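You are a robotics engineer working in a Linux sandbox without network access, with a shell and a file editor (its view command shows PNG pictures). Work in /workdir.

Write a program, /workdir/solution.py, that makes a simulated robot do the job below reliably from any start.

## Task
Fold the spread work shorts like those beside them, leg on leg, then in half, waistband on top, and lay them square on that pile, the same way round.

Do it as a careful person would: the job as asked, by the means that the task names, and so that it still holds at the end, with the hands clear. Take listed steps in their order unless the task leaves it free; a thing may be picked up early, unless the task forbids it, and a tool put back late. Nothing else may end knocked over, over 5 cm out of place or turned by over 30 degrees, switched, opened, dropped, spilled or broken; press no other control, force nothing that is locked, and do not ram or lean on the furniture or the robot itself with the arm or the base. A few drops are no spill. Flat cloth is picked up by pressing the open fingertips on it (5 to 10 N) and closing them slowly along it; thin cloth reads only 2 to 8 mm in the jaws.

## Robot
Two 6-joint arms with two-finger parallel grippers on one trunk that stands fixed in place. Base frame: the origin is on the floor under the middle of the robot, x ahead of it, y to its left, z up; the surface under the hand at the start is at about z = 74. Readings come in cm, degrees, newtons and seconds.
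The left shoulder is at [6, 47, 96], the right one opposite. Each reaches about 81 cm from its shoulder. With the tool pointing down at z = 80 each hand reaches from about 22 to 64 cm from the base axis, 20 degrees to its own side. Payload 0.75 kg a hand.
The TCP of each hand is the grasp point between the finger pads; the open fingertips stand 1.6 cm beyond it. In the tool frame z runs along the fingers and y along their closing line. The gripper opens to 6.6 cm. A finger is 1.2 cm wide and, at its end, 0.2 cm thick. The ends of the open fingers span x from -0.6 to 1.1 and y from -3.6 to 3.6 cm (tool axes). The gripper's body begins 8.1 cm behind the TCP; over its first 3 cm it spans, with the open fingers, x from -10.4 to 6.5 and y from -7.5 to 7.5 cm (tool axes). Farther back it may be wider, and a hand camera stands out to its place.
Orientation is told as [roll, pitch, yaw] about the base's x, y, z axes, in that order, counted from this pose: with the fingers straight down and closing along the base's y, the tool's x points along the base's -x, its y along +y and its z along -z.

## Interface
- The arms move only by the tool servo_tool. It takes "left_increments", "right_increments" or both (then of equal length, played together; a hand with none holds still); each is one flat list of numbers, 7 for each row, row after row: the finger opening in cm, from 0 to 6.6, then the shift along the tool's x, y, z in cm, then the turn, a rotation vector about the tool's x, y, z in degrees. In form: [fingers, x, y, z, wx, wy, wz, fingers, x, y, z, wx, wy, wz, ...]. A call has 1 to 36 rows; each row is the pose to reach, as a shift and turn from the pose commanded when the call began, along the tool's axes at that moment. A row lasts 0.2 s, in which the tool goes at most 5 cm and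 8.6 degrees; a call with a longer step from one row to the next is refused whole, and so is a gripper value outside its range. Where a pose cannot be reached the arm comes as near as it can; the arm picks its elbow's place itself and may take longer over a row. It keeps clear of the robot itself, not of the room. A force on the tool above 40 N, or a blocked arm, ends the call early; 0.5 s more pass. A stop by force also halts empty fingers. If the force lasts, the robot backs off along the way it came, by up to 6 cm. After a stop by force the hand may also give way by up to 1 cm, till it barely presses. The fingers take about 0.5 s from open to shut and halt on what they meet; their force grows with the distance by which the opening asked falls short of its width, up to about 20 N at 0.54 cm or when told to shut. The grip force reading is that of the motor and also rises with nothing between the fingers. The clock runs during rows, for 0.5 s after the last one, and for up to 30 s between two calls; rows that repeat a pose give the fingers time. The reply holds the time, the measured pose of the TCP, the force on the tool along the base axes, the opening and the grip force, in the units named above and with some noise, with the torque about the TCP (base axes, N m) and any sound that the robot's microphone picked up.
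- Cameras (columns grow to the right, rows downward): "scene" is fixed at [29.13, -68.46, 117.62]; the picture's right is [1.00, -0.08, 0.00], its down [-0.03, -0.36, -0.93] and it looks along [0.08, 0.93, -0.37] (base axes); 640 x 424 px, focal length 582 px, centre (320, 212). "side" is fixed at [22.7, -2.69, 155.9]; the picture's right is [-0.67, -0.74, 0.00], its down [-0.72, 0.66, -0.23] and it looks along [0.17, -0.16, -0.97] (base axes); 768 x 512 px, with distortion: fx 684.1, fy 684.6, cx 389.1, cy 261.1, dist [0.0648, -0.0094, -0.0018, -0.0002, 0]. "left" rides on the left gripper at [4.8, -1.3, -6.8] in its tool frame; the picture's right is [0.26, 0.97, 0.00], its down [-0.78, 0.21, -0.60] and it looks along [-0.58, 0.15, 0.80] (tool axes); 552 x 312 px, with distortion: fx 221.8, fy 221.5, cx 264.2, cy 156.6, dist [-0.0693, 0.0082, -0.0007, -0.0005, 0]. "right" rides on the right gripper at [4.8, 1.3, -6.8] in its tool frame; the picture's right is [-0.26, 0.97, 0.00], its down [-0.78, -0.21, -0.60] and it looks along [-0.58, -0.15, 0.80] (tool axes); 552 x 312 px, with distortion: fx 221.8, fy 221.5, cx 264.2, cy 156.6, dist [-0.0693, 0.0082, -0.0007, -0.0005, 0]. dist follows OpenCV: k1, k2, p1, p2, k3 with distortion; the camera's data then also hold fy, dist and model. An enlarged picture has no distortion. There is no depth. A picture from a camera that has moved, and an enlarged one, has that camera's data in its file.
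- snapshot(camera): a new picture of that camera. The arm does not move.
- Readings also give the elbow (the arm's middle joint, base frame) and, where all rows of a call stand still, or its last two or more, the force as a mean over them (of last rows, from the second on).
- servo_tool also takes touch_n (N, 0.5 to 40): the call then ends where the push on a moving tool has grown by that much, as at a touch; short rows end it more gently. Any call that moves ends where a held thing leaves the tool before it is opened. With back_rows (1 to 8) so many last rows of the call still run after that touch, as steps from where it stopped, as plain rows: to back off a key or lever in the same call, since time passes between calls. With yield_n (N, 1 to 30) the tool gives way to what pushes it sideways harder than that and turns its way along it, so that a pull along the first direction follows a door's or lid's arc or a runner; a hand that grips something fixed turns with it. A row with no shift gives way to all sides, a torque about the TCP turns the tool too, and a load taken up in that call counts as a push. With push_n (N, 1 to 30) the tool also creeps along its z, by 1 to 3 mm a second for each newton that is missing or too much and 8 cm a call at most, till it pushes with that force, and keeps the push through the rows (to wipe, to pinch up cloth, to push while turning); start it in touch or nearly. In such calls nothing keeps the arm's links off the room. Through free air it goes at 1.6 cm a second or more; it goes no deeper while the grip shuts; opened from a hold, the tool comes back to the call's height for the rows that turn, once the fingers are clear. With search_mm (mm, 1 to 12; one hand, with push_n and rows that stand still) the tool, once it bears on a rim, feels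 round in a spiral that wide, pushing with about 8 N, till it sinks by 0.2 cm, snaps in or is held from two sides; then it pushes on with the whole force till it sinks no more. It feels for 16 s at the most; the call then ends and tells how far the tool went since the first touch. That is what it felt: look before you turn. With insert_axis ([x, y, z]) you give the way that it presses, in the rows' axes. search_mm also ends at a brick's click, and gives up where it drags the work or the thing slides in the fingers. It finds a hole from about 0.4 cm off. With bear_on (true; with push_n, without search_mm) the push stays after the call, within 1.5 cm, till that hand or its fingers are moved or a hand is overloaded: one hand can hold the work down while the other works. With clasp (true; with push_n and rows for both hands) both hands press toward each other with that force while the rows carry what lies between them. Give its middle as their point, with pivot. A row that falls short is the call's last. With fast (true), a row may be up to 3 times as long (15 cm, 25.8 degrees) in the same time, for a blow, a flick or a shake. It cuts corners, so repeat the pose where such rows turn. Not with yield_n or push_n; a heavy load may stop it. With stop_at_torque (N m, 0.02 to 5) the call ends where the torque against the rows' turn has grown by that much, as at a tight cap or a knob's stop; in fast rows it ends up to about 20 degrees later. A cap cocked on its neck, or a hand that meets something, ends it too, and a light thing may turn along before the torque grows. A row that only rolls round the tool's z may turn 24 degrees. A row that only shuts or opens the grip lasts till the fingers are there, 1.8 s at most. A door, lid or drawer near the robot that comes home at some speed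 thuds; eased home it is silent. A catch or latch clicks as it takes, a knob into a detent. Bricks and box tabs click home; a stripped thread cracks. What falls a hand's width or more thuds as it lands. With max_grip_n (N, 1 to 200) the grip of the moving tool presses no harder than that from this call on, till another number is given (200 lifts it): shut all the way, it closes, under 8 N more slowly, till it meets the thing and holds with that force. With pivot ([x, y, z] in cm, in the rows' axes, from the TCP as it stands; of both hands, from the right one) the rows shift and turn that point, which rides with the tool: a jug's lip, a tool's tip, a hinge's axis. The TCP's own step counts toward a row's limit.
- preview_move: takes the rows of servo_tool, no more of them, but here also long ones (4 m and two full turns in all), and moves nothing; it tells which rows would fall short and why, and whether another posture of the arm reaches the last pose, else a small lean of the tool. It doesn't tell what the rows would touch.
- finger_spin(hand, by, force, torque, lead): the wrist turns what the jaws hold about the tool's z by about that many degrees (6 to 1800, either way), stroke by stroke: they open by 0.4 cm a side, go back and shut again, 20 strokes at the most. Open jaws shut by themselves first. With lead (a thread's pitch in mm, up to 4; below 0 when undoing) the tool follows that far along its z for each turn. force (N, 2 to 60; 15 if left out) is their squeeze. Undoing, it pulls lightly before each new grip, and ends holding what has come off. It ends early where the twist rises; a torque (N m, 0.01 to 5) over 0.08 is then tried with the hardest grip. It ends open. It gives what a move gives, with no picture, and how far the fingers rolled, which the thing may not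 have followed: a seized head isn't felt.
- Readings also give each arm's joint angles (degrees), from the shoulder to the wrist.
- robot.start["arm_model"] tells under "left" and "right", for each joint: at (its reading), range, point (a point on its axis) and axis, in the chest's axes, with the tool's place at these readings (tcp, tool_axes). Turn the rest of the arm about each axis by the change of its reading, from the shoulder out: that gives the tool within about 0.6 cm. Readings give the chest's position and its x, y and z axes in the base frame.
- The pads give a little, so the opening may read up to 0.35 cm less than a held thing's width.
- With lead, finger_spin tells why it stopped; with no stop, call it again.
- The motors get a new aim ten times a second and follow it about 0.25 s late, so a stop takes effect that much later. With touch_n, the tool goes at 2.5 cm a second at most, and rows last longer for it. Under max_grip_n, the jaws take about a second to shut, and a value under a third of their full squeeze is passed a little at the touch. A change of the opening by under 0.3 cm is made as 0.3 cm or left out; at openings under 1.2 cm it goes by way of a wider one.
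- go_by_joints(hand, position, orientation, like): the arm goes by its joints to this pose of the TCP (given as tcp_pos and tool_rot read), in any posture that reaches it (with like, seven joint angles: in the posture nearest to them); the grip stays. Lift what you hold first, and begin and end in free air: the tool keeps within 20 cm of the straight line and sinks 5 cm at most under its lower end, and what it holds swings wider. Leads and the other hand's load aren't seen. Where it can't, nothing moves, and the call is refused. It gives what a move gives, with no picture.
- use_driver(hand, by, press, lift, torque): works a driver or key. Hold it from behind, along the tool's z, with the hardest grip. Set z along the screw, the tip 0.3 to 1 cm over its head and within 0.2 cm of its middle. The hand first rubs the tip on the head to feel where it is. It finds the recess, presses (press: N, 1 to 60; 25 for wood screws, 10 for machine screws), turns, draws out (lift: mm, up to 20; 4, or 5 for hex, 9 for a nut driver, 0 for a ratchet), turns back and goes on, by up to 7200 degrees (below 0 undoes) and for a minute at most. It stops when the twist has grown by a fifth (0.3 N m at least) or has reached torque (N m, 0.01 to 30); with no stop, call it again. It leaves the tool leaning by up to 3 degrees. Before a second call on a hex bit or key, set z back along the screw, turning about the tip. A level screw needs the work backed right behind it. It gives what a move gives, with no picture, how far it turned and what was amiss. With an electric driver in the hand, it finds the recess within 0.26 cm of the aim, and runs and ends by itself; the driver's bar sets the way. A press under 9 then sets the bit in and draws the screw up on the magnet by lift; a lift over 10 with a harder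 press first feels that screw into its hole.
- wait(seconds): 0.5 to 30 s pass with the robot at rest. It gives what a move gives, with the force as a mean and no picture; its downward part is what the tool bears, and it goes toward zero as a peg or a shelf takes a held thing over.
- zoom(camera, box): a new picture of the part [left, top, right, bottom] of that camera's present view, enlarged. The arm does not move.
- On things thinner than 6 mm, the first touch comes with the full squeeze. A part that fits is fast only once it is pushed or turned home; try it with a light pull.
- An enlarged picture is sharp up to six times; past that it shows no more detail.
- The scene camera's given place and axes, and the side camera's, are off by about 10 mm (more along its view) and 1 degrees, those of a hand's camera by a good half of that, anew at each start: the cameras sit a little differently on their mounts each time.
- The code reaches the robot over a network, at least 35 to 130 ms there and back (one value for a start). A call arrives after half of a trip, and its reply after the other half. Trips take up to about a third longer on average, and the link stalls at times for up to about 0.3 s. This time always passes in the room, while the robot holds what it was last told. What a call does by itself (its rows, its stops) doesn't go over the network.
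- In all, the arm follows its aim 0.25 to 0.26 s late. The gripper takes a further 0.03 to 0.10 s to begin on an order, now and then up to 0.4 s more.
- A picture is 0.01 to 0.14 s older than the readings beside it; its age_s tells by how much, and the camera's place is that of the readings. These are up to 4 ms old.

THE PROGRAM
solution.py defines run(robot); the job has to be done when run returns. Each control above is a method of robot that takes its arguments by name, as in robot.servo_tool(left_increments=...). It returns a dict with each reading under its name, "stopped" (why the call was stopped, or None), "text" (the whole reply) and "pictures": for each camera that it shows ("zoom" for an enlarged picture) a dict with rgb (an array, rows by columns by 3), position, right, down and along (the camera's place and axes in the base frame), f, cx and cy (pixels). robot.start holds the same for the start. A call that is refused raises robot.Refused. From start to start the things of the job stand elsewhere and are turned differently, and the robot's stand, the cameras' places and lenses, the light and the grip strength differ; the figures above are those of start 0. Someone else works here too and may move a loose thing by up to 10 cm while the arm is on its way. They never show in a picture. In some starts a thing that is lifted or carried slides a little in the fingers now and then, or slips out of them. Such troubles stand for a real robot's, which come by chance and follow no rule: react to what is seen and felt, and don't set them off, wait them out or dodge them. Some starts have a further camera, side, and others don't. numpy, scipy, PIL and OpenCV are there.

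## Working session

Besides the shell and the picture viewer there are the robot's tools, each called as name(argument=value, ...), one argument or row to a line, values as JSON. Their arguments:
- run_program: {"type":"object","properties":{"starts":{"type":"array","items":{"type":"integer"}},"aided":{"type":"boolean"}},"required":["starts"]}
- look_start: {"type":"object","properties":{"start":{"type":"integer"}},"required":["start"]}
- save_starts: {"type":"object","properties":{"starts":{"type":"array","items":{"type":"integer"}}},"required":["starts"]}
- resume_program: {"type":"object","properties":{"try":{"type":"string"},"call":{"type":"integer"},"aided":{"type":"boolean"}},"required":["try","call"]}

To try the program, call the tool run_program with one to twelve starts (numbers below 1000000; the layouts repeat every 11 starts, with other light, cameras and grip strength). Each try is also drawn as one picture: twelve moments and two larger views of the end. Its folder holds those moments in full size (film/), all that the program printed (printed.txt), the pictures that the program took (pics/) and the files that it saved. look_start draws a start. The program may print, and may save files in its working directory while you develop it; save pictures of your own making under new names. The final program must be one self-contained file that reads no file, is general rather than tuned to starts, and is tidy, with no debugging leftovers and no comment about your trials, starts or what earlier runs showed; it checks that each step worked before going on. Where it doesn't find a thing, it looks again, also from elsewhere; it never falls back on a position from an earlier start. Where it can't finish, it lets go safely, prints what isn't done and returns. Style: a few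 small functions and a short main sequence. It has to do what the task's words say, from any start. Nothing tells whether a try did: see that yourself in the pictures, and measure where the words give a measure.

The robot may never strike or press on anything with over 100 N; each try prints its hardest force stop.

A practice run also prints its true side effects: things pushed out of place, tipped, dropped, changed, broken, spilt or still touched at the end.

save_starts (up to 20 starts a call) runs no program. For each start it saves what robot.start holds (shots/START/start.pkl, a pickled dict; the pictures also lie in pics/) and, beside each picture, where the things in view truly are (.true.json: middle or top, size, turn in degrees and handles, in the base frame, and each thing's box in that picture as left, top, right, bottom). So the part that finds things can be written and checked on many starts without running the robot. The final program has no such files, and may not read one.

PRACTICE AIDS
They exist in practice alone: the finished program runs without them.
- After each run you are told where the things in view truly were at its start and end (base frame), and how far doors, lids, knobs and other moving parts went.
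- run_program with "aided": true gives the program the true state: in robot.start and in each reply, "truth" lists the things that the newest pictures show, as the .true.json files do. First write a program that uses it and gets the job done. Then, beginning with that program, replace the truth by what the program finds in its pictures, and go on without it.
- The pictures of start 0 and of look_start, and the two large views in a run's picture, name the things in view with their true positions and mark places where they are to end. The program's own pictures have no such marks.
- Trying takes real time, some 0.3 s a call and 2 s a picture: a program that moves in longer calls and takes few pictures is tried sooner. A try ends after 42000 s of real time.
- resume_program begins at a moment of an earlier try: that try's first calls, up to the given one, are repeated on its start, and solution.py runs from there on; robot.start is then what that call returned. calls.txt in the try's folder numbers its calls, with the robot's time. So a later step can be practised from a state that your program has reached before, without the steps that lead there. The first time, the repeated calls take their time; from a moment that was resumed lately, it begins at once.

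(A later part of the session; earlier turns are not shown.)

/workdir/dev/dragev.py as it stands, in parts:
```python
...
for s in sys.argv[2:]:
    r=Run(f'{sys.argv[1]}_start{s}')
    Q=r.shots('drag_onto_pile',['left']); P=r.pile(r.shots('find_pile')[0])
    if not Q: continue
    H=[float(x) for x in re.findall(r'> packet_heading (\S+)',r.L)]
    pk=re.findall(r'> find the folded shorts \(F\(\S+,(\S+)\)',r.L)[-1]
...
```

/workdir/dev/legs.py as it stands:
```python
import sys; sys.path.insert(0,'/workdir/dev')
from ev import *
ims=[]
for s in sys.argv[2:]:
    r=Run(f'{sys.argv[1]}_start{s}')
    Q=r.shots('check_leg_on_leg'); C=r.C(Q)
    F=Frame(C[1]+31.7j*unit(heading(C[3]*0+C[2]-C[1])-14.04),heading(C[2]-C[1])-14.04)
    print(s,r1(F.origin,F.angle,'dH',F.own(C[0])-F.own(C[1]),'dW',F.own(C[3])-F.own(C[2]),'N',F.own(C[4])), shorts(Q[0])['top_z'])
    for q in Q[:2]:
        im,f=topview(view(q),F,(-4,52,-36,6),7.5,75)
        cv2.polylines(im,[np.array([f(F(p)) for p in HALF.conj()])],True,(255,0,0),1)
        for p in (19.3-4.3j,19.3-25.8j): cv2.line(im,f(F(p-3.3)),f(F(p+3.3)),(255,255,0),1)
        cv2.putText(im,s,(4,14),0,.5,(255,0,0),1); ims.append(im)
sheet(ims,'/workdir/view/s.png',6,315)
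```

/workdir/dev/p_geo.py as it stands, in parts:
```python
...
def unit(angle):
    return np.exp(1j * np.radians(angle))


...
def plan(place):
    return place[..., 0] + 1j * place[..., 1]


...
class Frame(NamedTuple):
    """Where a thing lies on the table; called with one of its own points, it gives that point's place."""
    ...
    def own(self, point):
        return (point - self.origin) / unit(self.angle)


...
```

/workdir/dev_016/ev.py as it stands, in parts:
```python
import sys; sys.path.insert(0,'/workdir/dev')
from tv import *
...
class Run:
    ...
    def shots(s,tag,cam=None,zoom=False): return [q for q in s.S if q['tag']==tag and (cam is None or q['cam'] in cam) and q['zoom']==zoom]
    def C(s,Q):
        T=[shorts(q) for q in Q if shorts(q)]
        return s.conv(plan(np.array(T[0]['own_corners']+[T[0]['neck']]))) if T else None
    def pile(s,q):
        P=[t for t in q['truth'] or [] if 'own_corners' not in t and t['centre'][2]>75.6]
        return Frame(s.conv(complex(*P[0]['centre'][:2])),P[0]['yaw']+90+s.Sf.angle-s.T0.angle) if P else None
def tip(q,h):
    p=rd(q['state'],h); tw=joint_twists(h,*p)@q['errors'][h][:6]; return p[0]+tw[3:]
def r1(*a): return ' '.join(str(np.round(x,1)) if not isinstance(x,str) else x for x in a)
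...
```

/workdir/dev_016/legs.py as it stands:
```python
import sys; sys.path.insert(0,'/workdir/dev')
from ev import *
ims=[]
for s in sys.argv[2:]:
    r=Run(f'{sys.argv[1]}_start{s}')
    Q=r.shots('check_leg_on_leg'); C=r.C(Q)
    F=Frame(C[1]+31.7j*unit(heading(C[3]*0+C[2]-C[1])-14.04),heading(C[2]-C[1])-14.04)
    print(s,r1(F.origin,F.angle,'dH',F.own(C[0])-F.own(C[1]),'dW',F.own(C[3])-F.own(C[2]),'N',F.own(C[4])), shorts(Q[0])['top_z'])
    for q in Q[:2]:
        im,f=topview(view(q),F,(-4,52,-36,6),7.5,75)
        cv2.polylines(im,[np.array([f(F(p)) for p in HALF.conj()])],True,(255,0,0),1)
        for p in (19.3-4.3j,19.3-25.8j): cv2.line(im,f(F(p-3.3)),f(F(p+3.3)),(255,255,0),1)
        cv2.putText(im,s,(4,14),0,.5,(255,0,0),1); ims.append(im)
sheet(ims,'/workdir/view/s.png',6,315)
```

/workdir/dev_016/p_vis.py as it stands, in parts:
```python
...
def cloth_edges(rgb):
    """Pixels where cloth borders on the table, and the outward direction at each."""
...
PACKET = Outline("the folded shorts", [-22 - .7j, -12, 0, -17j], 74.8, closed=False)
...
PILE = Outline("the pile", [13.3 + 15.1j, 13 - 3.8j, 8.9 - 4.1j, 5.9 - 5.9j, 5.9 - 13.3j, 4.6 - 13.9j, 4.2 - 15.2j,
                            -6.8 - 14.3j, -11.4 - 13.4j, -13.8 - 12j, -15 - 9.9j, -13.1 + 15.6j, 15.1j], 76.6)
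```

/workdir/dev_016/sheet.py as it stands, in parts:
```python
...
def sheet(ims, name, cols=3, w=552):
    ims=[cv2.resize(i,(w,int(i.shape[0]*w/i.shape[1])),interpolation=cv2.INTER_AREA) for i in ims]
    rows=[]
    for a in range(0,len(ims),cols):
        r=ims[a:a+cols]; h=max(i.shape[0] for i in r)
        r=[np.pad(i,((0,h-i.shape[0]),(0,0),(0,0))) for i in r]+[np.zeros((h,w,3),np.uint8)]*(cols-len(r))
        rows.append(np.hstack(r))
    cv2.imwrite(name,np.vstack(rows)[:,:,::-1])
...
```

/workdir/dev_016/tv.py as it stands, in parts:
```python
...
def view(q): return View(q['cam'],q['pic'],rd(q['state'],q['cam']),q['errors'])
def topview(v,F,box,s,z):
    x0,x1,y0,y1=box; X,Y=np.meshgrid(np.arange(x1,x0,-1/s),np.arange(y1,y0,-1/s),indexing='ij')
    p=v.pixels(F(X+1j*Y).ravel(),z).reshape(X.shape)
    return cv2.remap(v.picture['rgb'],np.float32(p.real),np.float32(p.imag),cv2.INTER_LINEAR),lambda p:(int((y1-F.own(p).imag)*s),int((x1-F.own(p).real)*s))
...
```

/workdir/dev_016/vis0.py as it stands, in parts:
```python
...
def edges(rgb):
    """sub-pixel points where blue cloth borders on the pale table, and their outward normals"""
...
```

View /workdir/view/s.png

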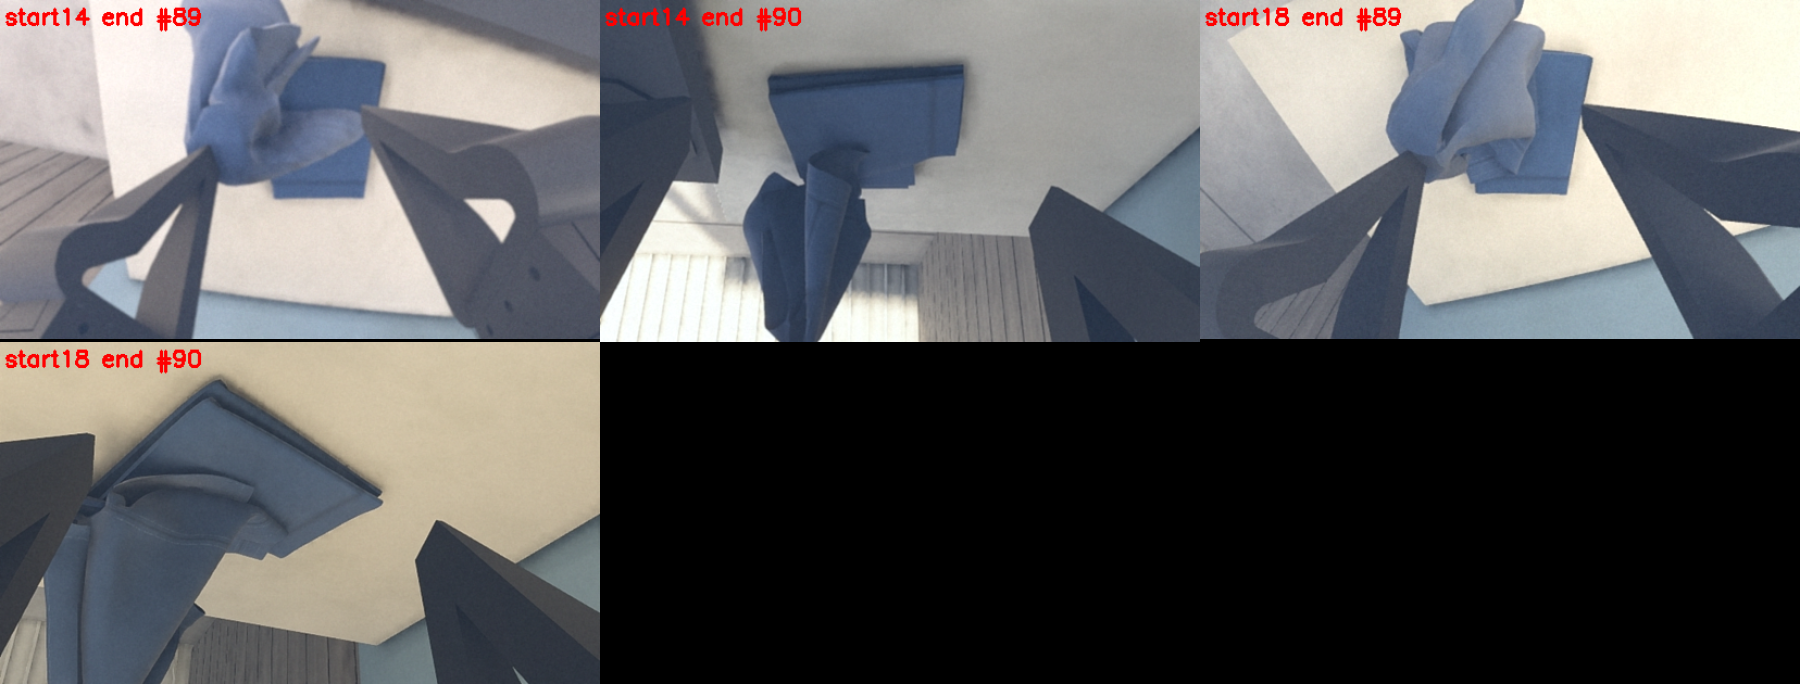

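```bash
cd /workdir; python3 dev/legs.py 017 8 9 10 11 12 13 14 15 16 17 18 19; for s in 8 9 10 11 12 13 14 15 16 17 18 19; do echo $s $(grep -E "> survey|> find the spread|> check_leg|> find the shorts folded|> take_half" runs/017_start$s/log.txt | sed -E 's/[a-z_]{2,}//g; s/> +//') $(sed -n '/> find_pile/,/> take_half/p' runs/017_start$s/log.txt | grep push | tail -1 | grep -oE "[LR] \[[^]]*\]") $(grep -A3 "> find the hem" runs/017_start$s/log.txt >/dev/null; sed -n '/> find the spread/,/> lay_hem_over/p' runs/017_start$s/log.txt | grep -B2 "> find the right leg" | grep -oE "gap=[0-9.]+"); done
```

```text
8 (23.8+27.4j) 1.1 dH (1.1+1.6j) dW (-2.9-1.3j) N (47.3-3.2j) 77.2
9 (23.7+28.2j) -1.9 dH (1.7+1.5j) dW (-2.3-0.4j) N (47.5-1.8j) 77.3
10 (23.9+27.5j) -0.6 dH (0.8+2.1j) dW (-1.6+0.7j) N (47.6-0.9j) 76.6
11 (23.9+27.9j) 0.4 dH (2.7+2.9j) dW (-2.1-0.3j) N (47.8-1.4j) 77.2
12 (24.9+27.9j) -0.3 dH (2.4+2.8j) dW (-1.6-0.4j) N (47.7-1.5j) 77.2
13 (23.4+27.4j) -0.9 dH (-0.6+0.8j) dW (-2.7-2.6j) N (47.4-3.8j) 76.9
14 (24+27.9j) -0.8 dH (2+2.3j) dW (-2.1-0.5j) N (47.7-2.1j) 77.6
15 (24.3+27.2j) -1.0 dH (0.9+1.8j) dW (-1.2-1j) N (47.7-2j) 77.2
16 (23.3+27j) 0.9 dH (0.9+1.9j) dW (-3.2-2.3j) N (47.3-4.6j) 76.8
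17 (23.1+27.4j) -0.4 dH (-0+1.1j) dW (-3-2.6j) N (47.2-4.1j) 76.8
18 (23.6+27.4j) -0.1 dH (0.5+0.6j) dW (-3.3-1.4j) N (47.1-3.2j) 77.2
19 (23.1+26.5j) 2.2 dH (1+4j) dW (-3.5-1.5j) N (47.4-3.9j) 78.1
8 F((22.8-8.5j),-0.3) (F((23.4+26.6j),1.9) 0.7) (F((24.9+27.6j),-2.7) 0.9) F((24.4+27.8j),0.6) (F((45.3+22.4j),-2.0) 19.1) L [45.3 22.4 74.6] R [44.6 3.1 74.6] gap=0.47 gap=0.31
9 F((22.5+6.8j),-0.6) (F((22.4+27j),-0.1) 0.7) (F((23.7+28.1j),-2.5) 0.9) F((23.7+28.2j),-1.9) (F((44.1+22j),-2.8) 19.1) L [44.1 22. 74.7] R [43.1 2.7 74.6] gap=0.63 gap=0.38
10 F((22.8+7.1j),0.1) (F((23+26.8j),-0.1) 0.7) (F((23.8+27.5j),-0.8) 0.9) F((24+27.6j),-0.7) (F((44.9+21.3j),-1.8) 17.7) L [44.9 21.3 74.7] R [44.3 3.4 75. ] gap=0.54 gap=0.39
11 F((22.5-8j),0.5) (F((22.7+26.7j),1.3) 0.6) (F((24.1+28.2j),-0.2) 0.8) F((24.3+28.1j),0.2) (F((45.2+22.7j),-1.2) 19.6) L [45.2 22.7 74.7] R [44.7 2.9 74.7] gap=0.47 gap=0.4
12 F((28.6+11.9j),-1.1) (F((23.5+26.8j),0.9) 0.7) (F((25.3+28.2j),-1.6) 0.8) F((25+28.1j),-0.6) (F((45.8+22.3j),-1.3) 19.3) L [45.8 22.3 74.6] R [45.3 2.8 74.7] gap=0.41 gap=0.44
13 F((22.3+12.1j),-0.1) (F((22.8+26.8j),-0.4) 0.7) (F((24+27.7j),-5.0) 0.9) F((23.6+27.5j),-1.2) (F((44.5+21.4j),-4.5) 19.2) L [44.5 21.4 74.7] R [43. 2.1 74.7] gap=0.41 gap=0.31
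14 F((19.8+2.3j),-0.5) (F((22.5+26.9j),-0.3) 0.6) (F((24.8+28.3j),-3.6) 0.8) F((24.1+27.9j),-0.7) (F((44.8+22.2j),-2.6) 19.5) L [44.8 22.2 74.8] R [43.9 2.5 75.1] gap=0.43 gap=0.43
15 F((27.3+12j),0.5) (F((23.5+27j),-1.6) 0.6) (F((25.3+27.6j),-4.6) 0.8) F((24.2+27.3j),-1.4) (F((45+21.3j),-3.2) 19.5) L [45. 21.3 74.4] R [43.9 1.6 74.7] gap=0.38 gap=0.38
16 F((22+6.5j),-0.3) (F((22.9+26.6j),0.4) 0.6) (F((23.9+26.3j),-3.2) 0.9) F((23.9+26.3j),-3.2) (F((44.4+19.5j),-6.3) 19.2) L [44.4 19.5 74.7] R [42.3 0.2 74.7] gap=0.43 gap=0.31
17 F((19.7+8.2j),-0.0) (F((22.4+26.6j),0.2) 0.7) (F((23.6+27.1j),-4.2) 0.9) F((23.6+27.1j),-4.2) (F((43.9+20.2j),-7.4) 19.6) L [43.9 20.2 74.6] R [41.4 0.6 74.8] gap=0.42 gap=0.32
18 F((23+7.2j),0.1) (F((23.4+26.8j),-0.0) 0.8) (F((24.3+27.7j),-4.0) 0.9) F((24.5+27.9j),-1.0) (F((45.1+21.9j),-3.3) 19.2) L [45.1 21.9 74.9] R [44. 2.5 74.7] gap=0.49 gap=0.31
19 F((23-8.6j),-0.7) (F((23.6+26.7j),1.6) 0.8) (F((23.8+26.9j),-2.4) 0.9) F((23.8+26.9j),-2.4) (F((44.7+20.9j),-6.6) 19.6) L [44.7 20.9 74.9] R [42.4 1.2 74.6] gap=0.63 gap=0.23
```

View /workdir/view/s.png

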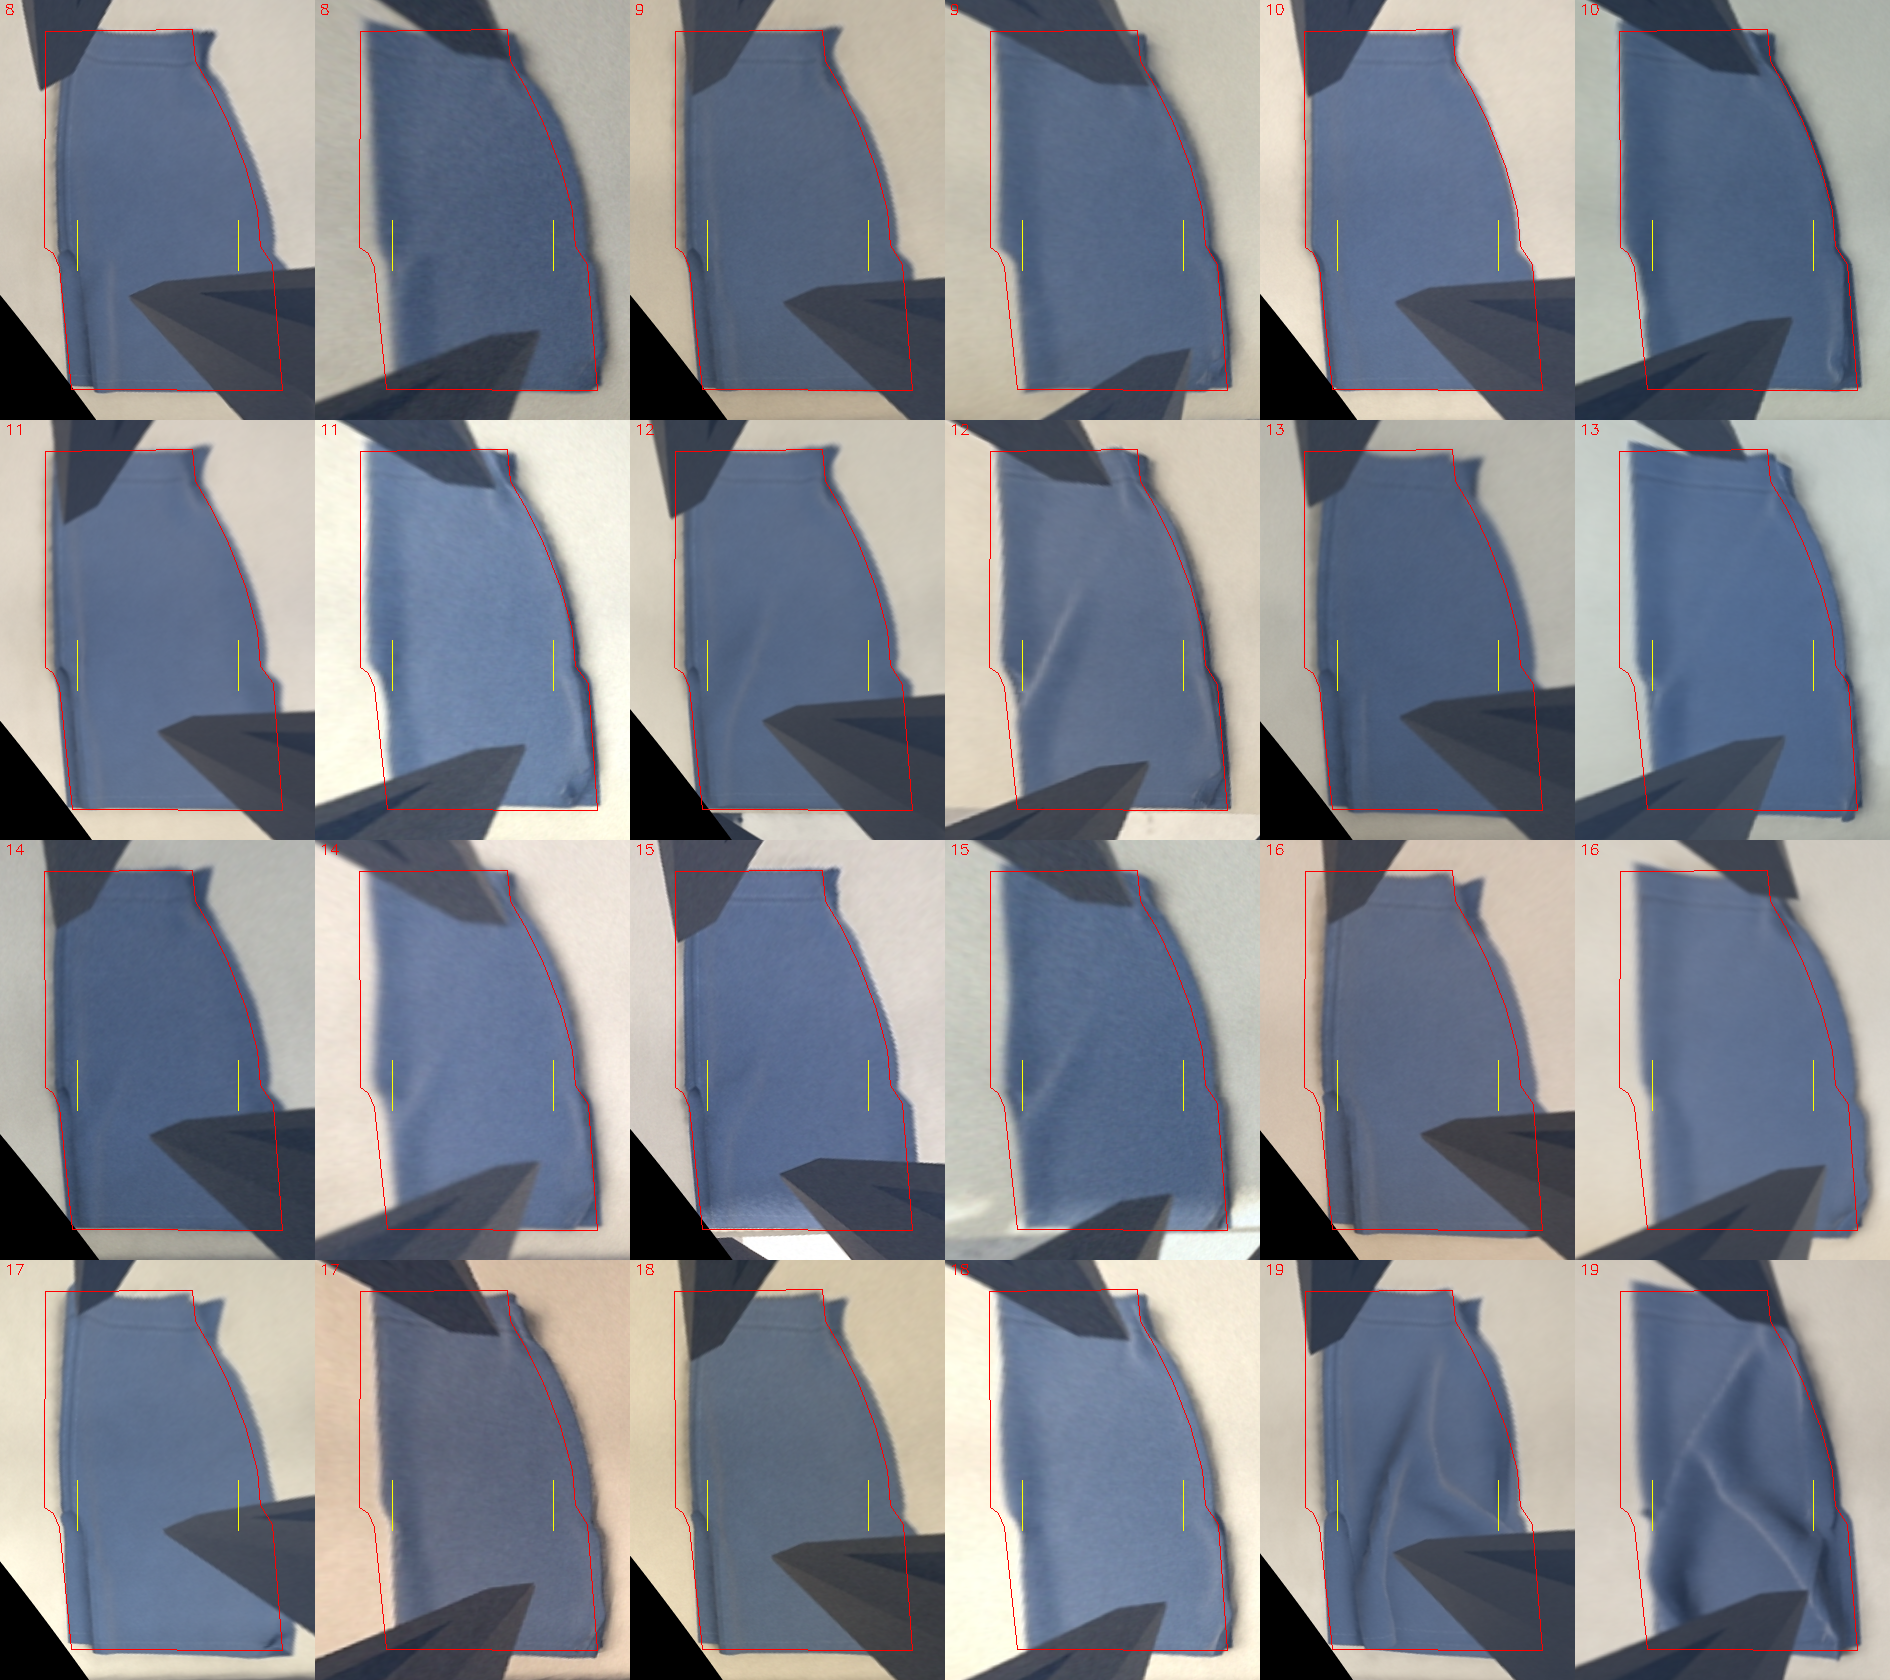

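```bash
cd /workdir; cat > dev/dragpic.py <<'E'
import sys; sys.path.insert(0,'/workdir/dev')
from ev import *
ims=[]
for s in sys.argv[2:]:
    r=Run(f'{sys.argv[1]}_start{s}')
    Q=r.shots('drag_onto_pile',['left']); P=r.pile(r.shots('find_pile')[0])
    H=[float(x) for x in re.findall(r'> packet_heading (\S+)',r.L)]
    pk=re.findall(r'> find the folded shorts \(F\(\((\S+)\),(\S+)\)',r.L)[-1]; pk=Frame(complex(pk[0]),float(pk[1])); d=-pk.own(plan(tip(Q[0],'right')))
    for q,h in zip(Q,[pk.angle]+H):
        v=view(q); C=r.C([q]); b=plan(tip(q,'right')); F=Frame(b+d*unit(h),h); G=Frame(b+18+8j,0)
        im,f=topview(v,G,(-30,24,-26,32),8,74.8)
        cv2.polylines(im,[np.array([f(F(p)) for p in PACKET.corners])],False,(255,0,0),1)
        cv2.polylines(im,[np.array([f(P(p)) for p in PILE.corners])],True,(255,255,0),1)
        for c in (C if C is not None else []): cv2.circle(im,f(c),3,(0,255,0),-1)
        cv2.circle(im,f(b),3,(255,0,255),-1); cv2.putText(im,s,(4,14),0,.5,(255,0,0),1); ims.append(im)
sheet(ims,'/workdir/view/s.png',len(ims)//len(sys.argv[2:]),464)
E
python3 dev/dragpic.py 017 14 12 13
```

```text
(no output)
```

View /workdir/view/s.png

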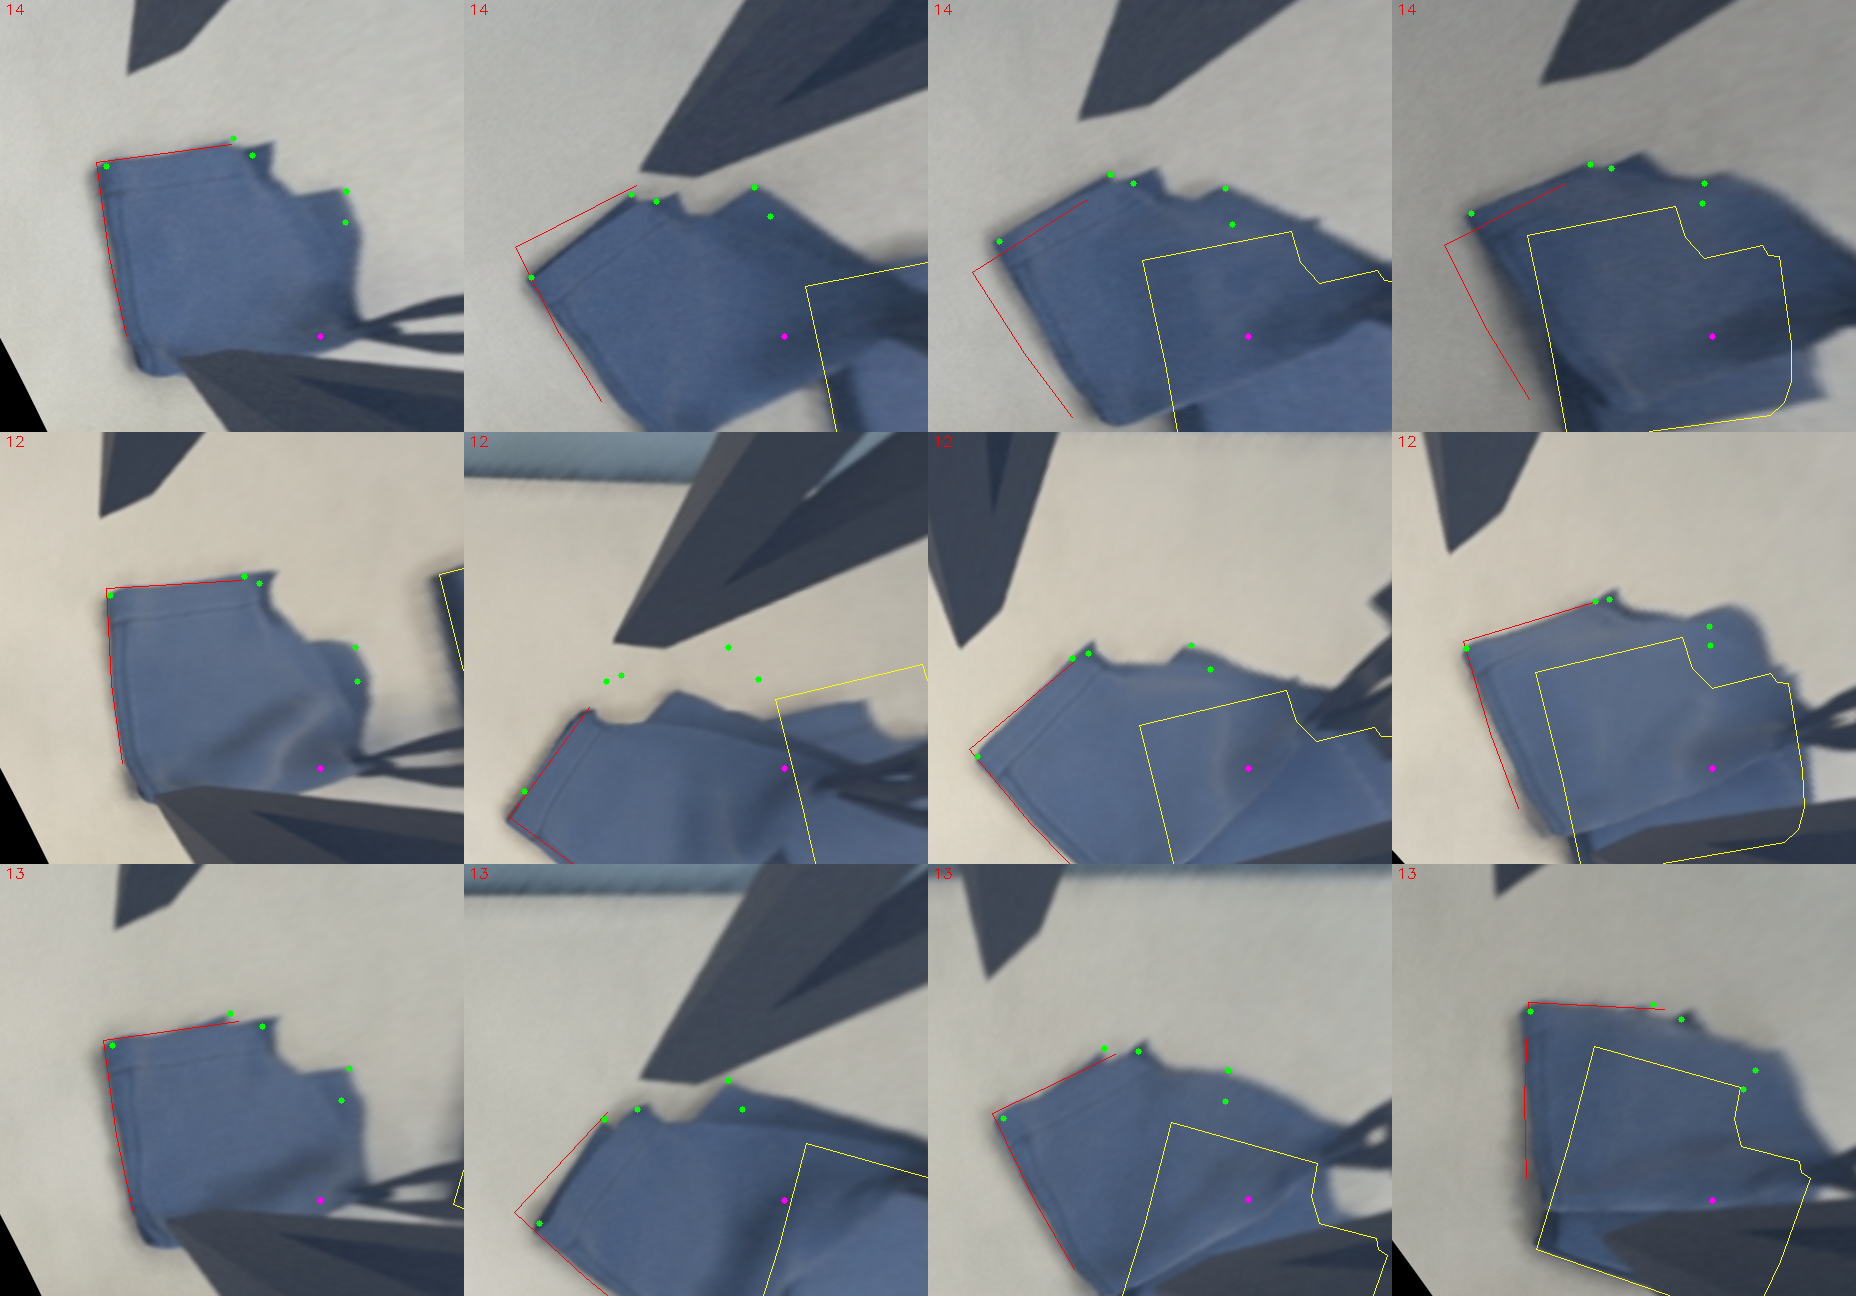

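```bash
cd /workdir; cat > /tmp/a.py <<'E'
import sys; sys.path.insert(0,'/workdir/dev')
from ev import *
ims=[]
for s in sys.argv[1:]:
    r=Run(f'017_start{s}')
    for q in r.shots('drag_onto_pile',['left'])[1:]:
        v=view(q); im=cv2.resize(q['pic']['rgb'],None,fx=2,fy=2); px,out=cloth_edges(q['pic']['rgb']); p,n,d=v.edges(74.8)
        for a,b in zip(px,d): cv2.circle(im,(int(2*a.real),int(2*a.imag)),2,(0,255,0) if b<.8 else (255,0,0),-1)
        ims.append(im[:480,200:900]); print(s,r1(tip(q,'left'),q['state']['left_tool_rot'],q['state']['left_joint angles']),q['pic'].get('age_s'),np.round(q['errors']['left'][:6],1))
sheet(ims,'/workdir/view/s.png',3,620)
E
python3 /tmp/a.py 14 12 19
```

```text
14 [ 45.4  13.8 110.6] [   1.9  -11.5 -106.4] [ 36.1  34.8   0.   26.2  11.  112.8 -65.4] 0.054 [-0.1  0.1 -0.1  1.1 -2.4 -1.7]
14 [ 37.4   2.2 110.4] [  3.1 -17.  -92. ] [ 52.   31.5   0.   34.2   8.5  99.1 -37.1] 0.031 [-0.1  0.1 -0.1  1.1 -2.4 -1.7]
14 [ 38.    1.4 109.1] [  4.4 -22.7 -95.8] [ 50.3  27.    0.   46.1  12.7  87.6 -43.1] 0.033 [-0.1  0.1 -0.1  1.1 -2.4 -1.7]
12 [ 52.3  26.5 109.7] [  -2.1  -10.6 -103.4] [ 18.3  38.1   0.   22.   12.4 120.5 -79.1] 0.078 [-0.6  0.2 -0.2 -0.7 -4.5 -0.6]
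12 [ 35.8   3.8 110.8] [  5.1  -8.4 -54.6] [ 56.9  31.8   0.   31.4  -5.8 108.6   0.4] 0.098 [-0.6  0.2 -0.2 -0.7 -4.5 -0.6]
12 [ 37.7   1.7 110.3] [  4.8 -14.1 -62.8] [55.3 31.6  0.  34.  -3.  99.8 -7.8] 0.075 [-0.6  0.2 -0.2 -0.7 -4.5 -0.6]
19 [ 42.7  10.4 110.3] [   2.6   -7.3 -100. ] [ 42.1  37.2   0.   23.2   5.2 113.4 -55.4] 0.13 [ 0.6 -0.2 -0.3 -3.6 -1.5  2.8]
19 [ 38.1   1.9 109.7] [  7.  -19.8 -86.9] [ 51.6  26.3   0.   46.6   5.4  86.9 -33.4] 0.11 [ 0.6 -0.2 -0.3 -3.6 -1.5  2.8]
19 [ 37.6   1.8 110.1] [  8.1 -25.  -92.7] [ 50.3  21.4   0.   55.6  10.5  79.  -40.5] 0.117 [ 0.6 -0.2 -0.3 -3.6 -1.5  2.8]
```

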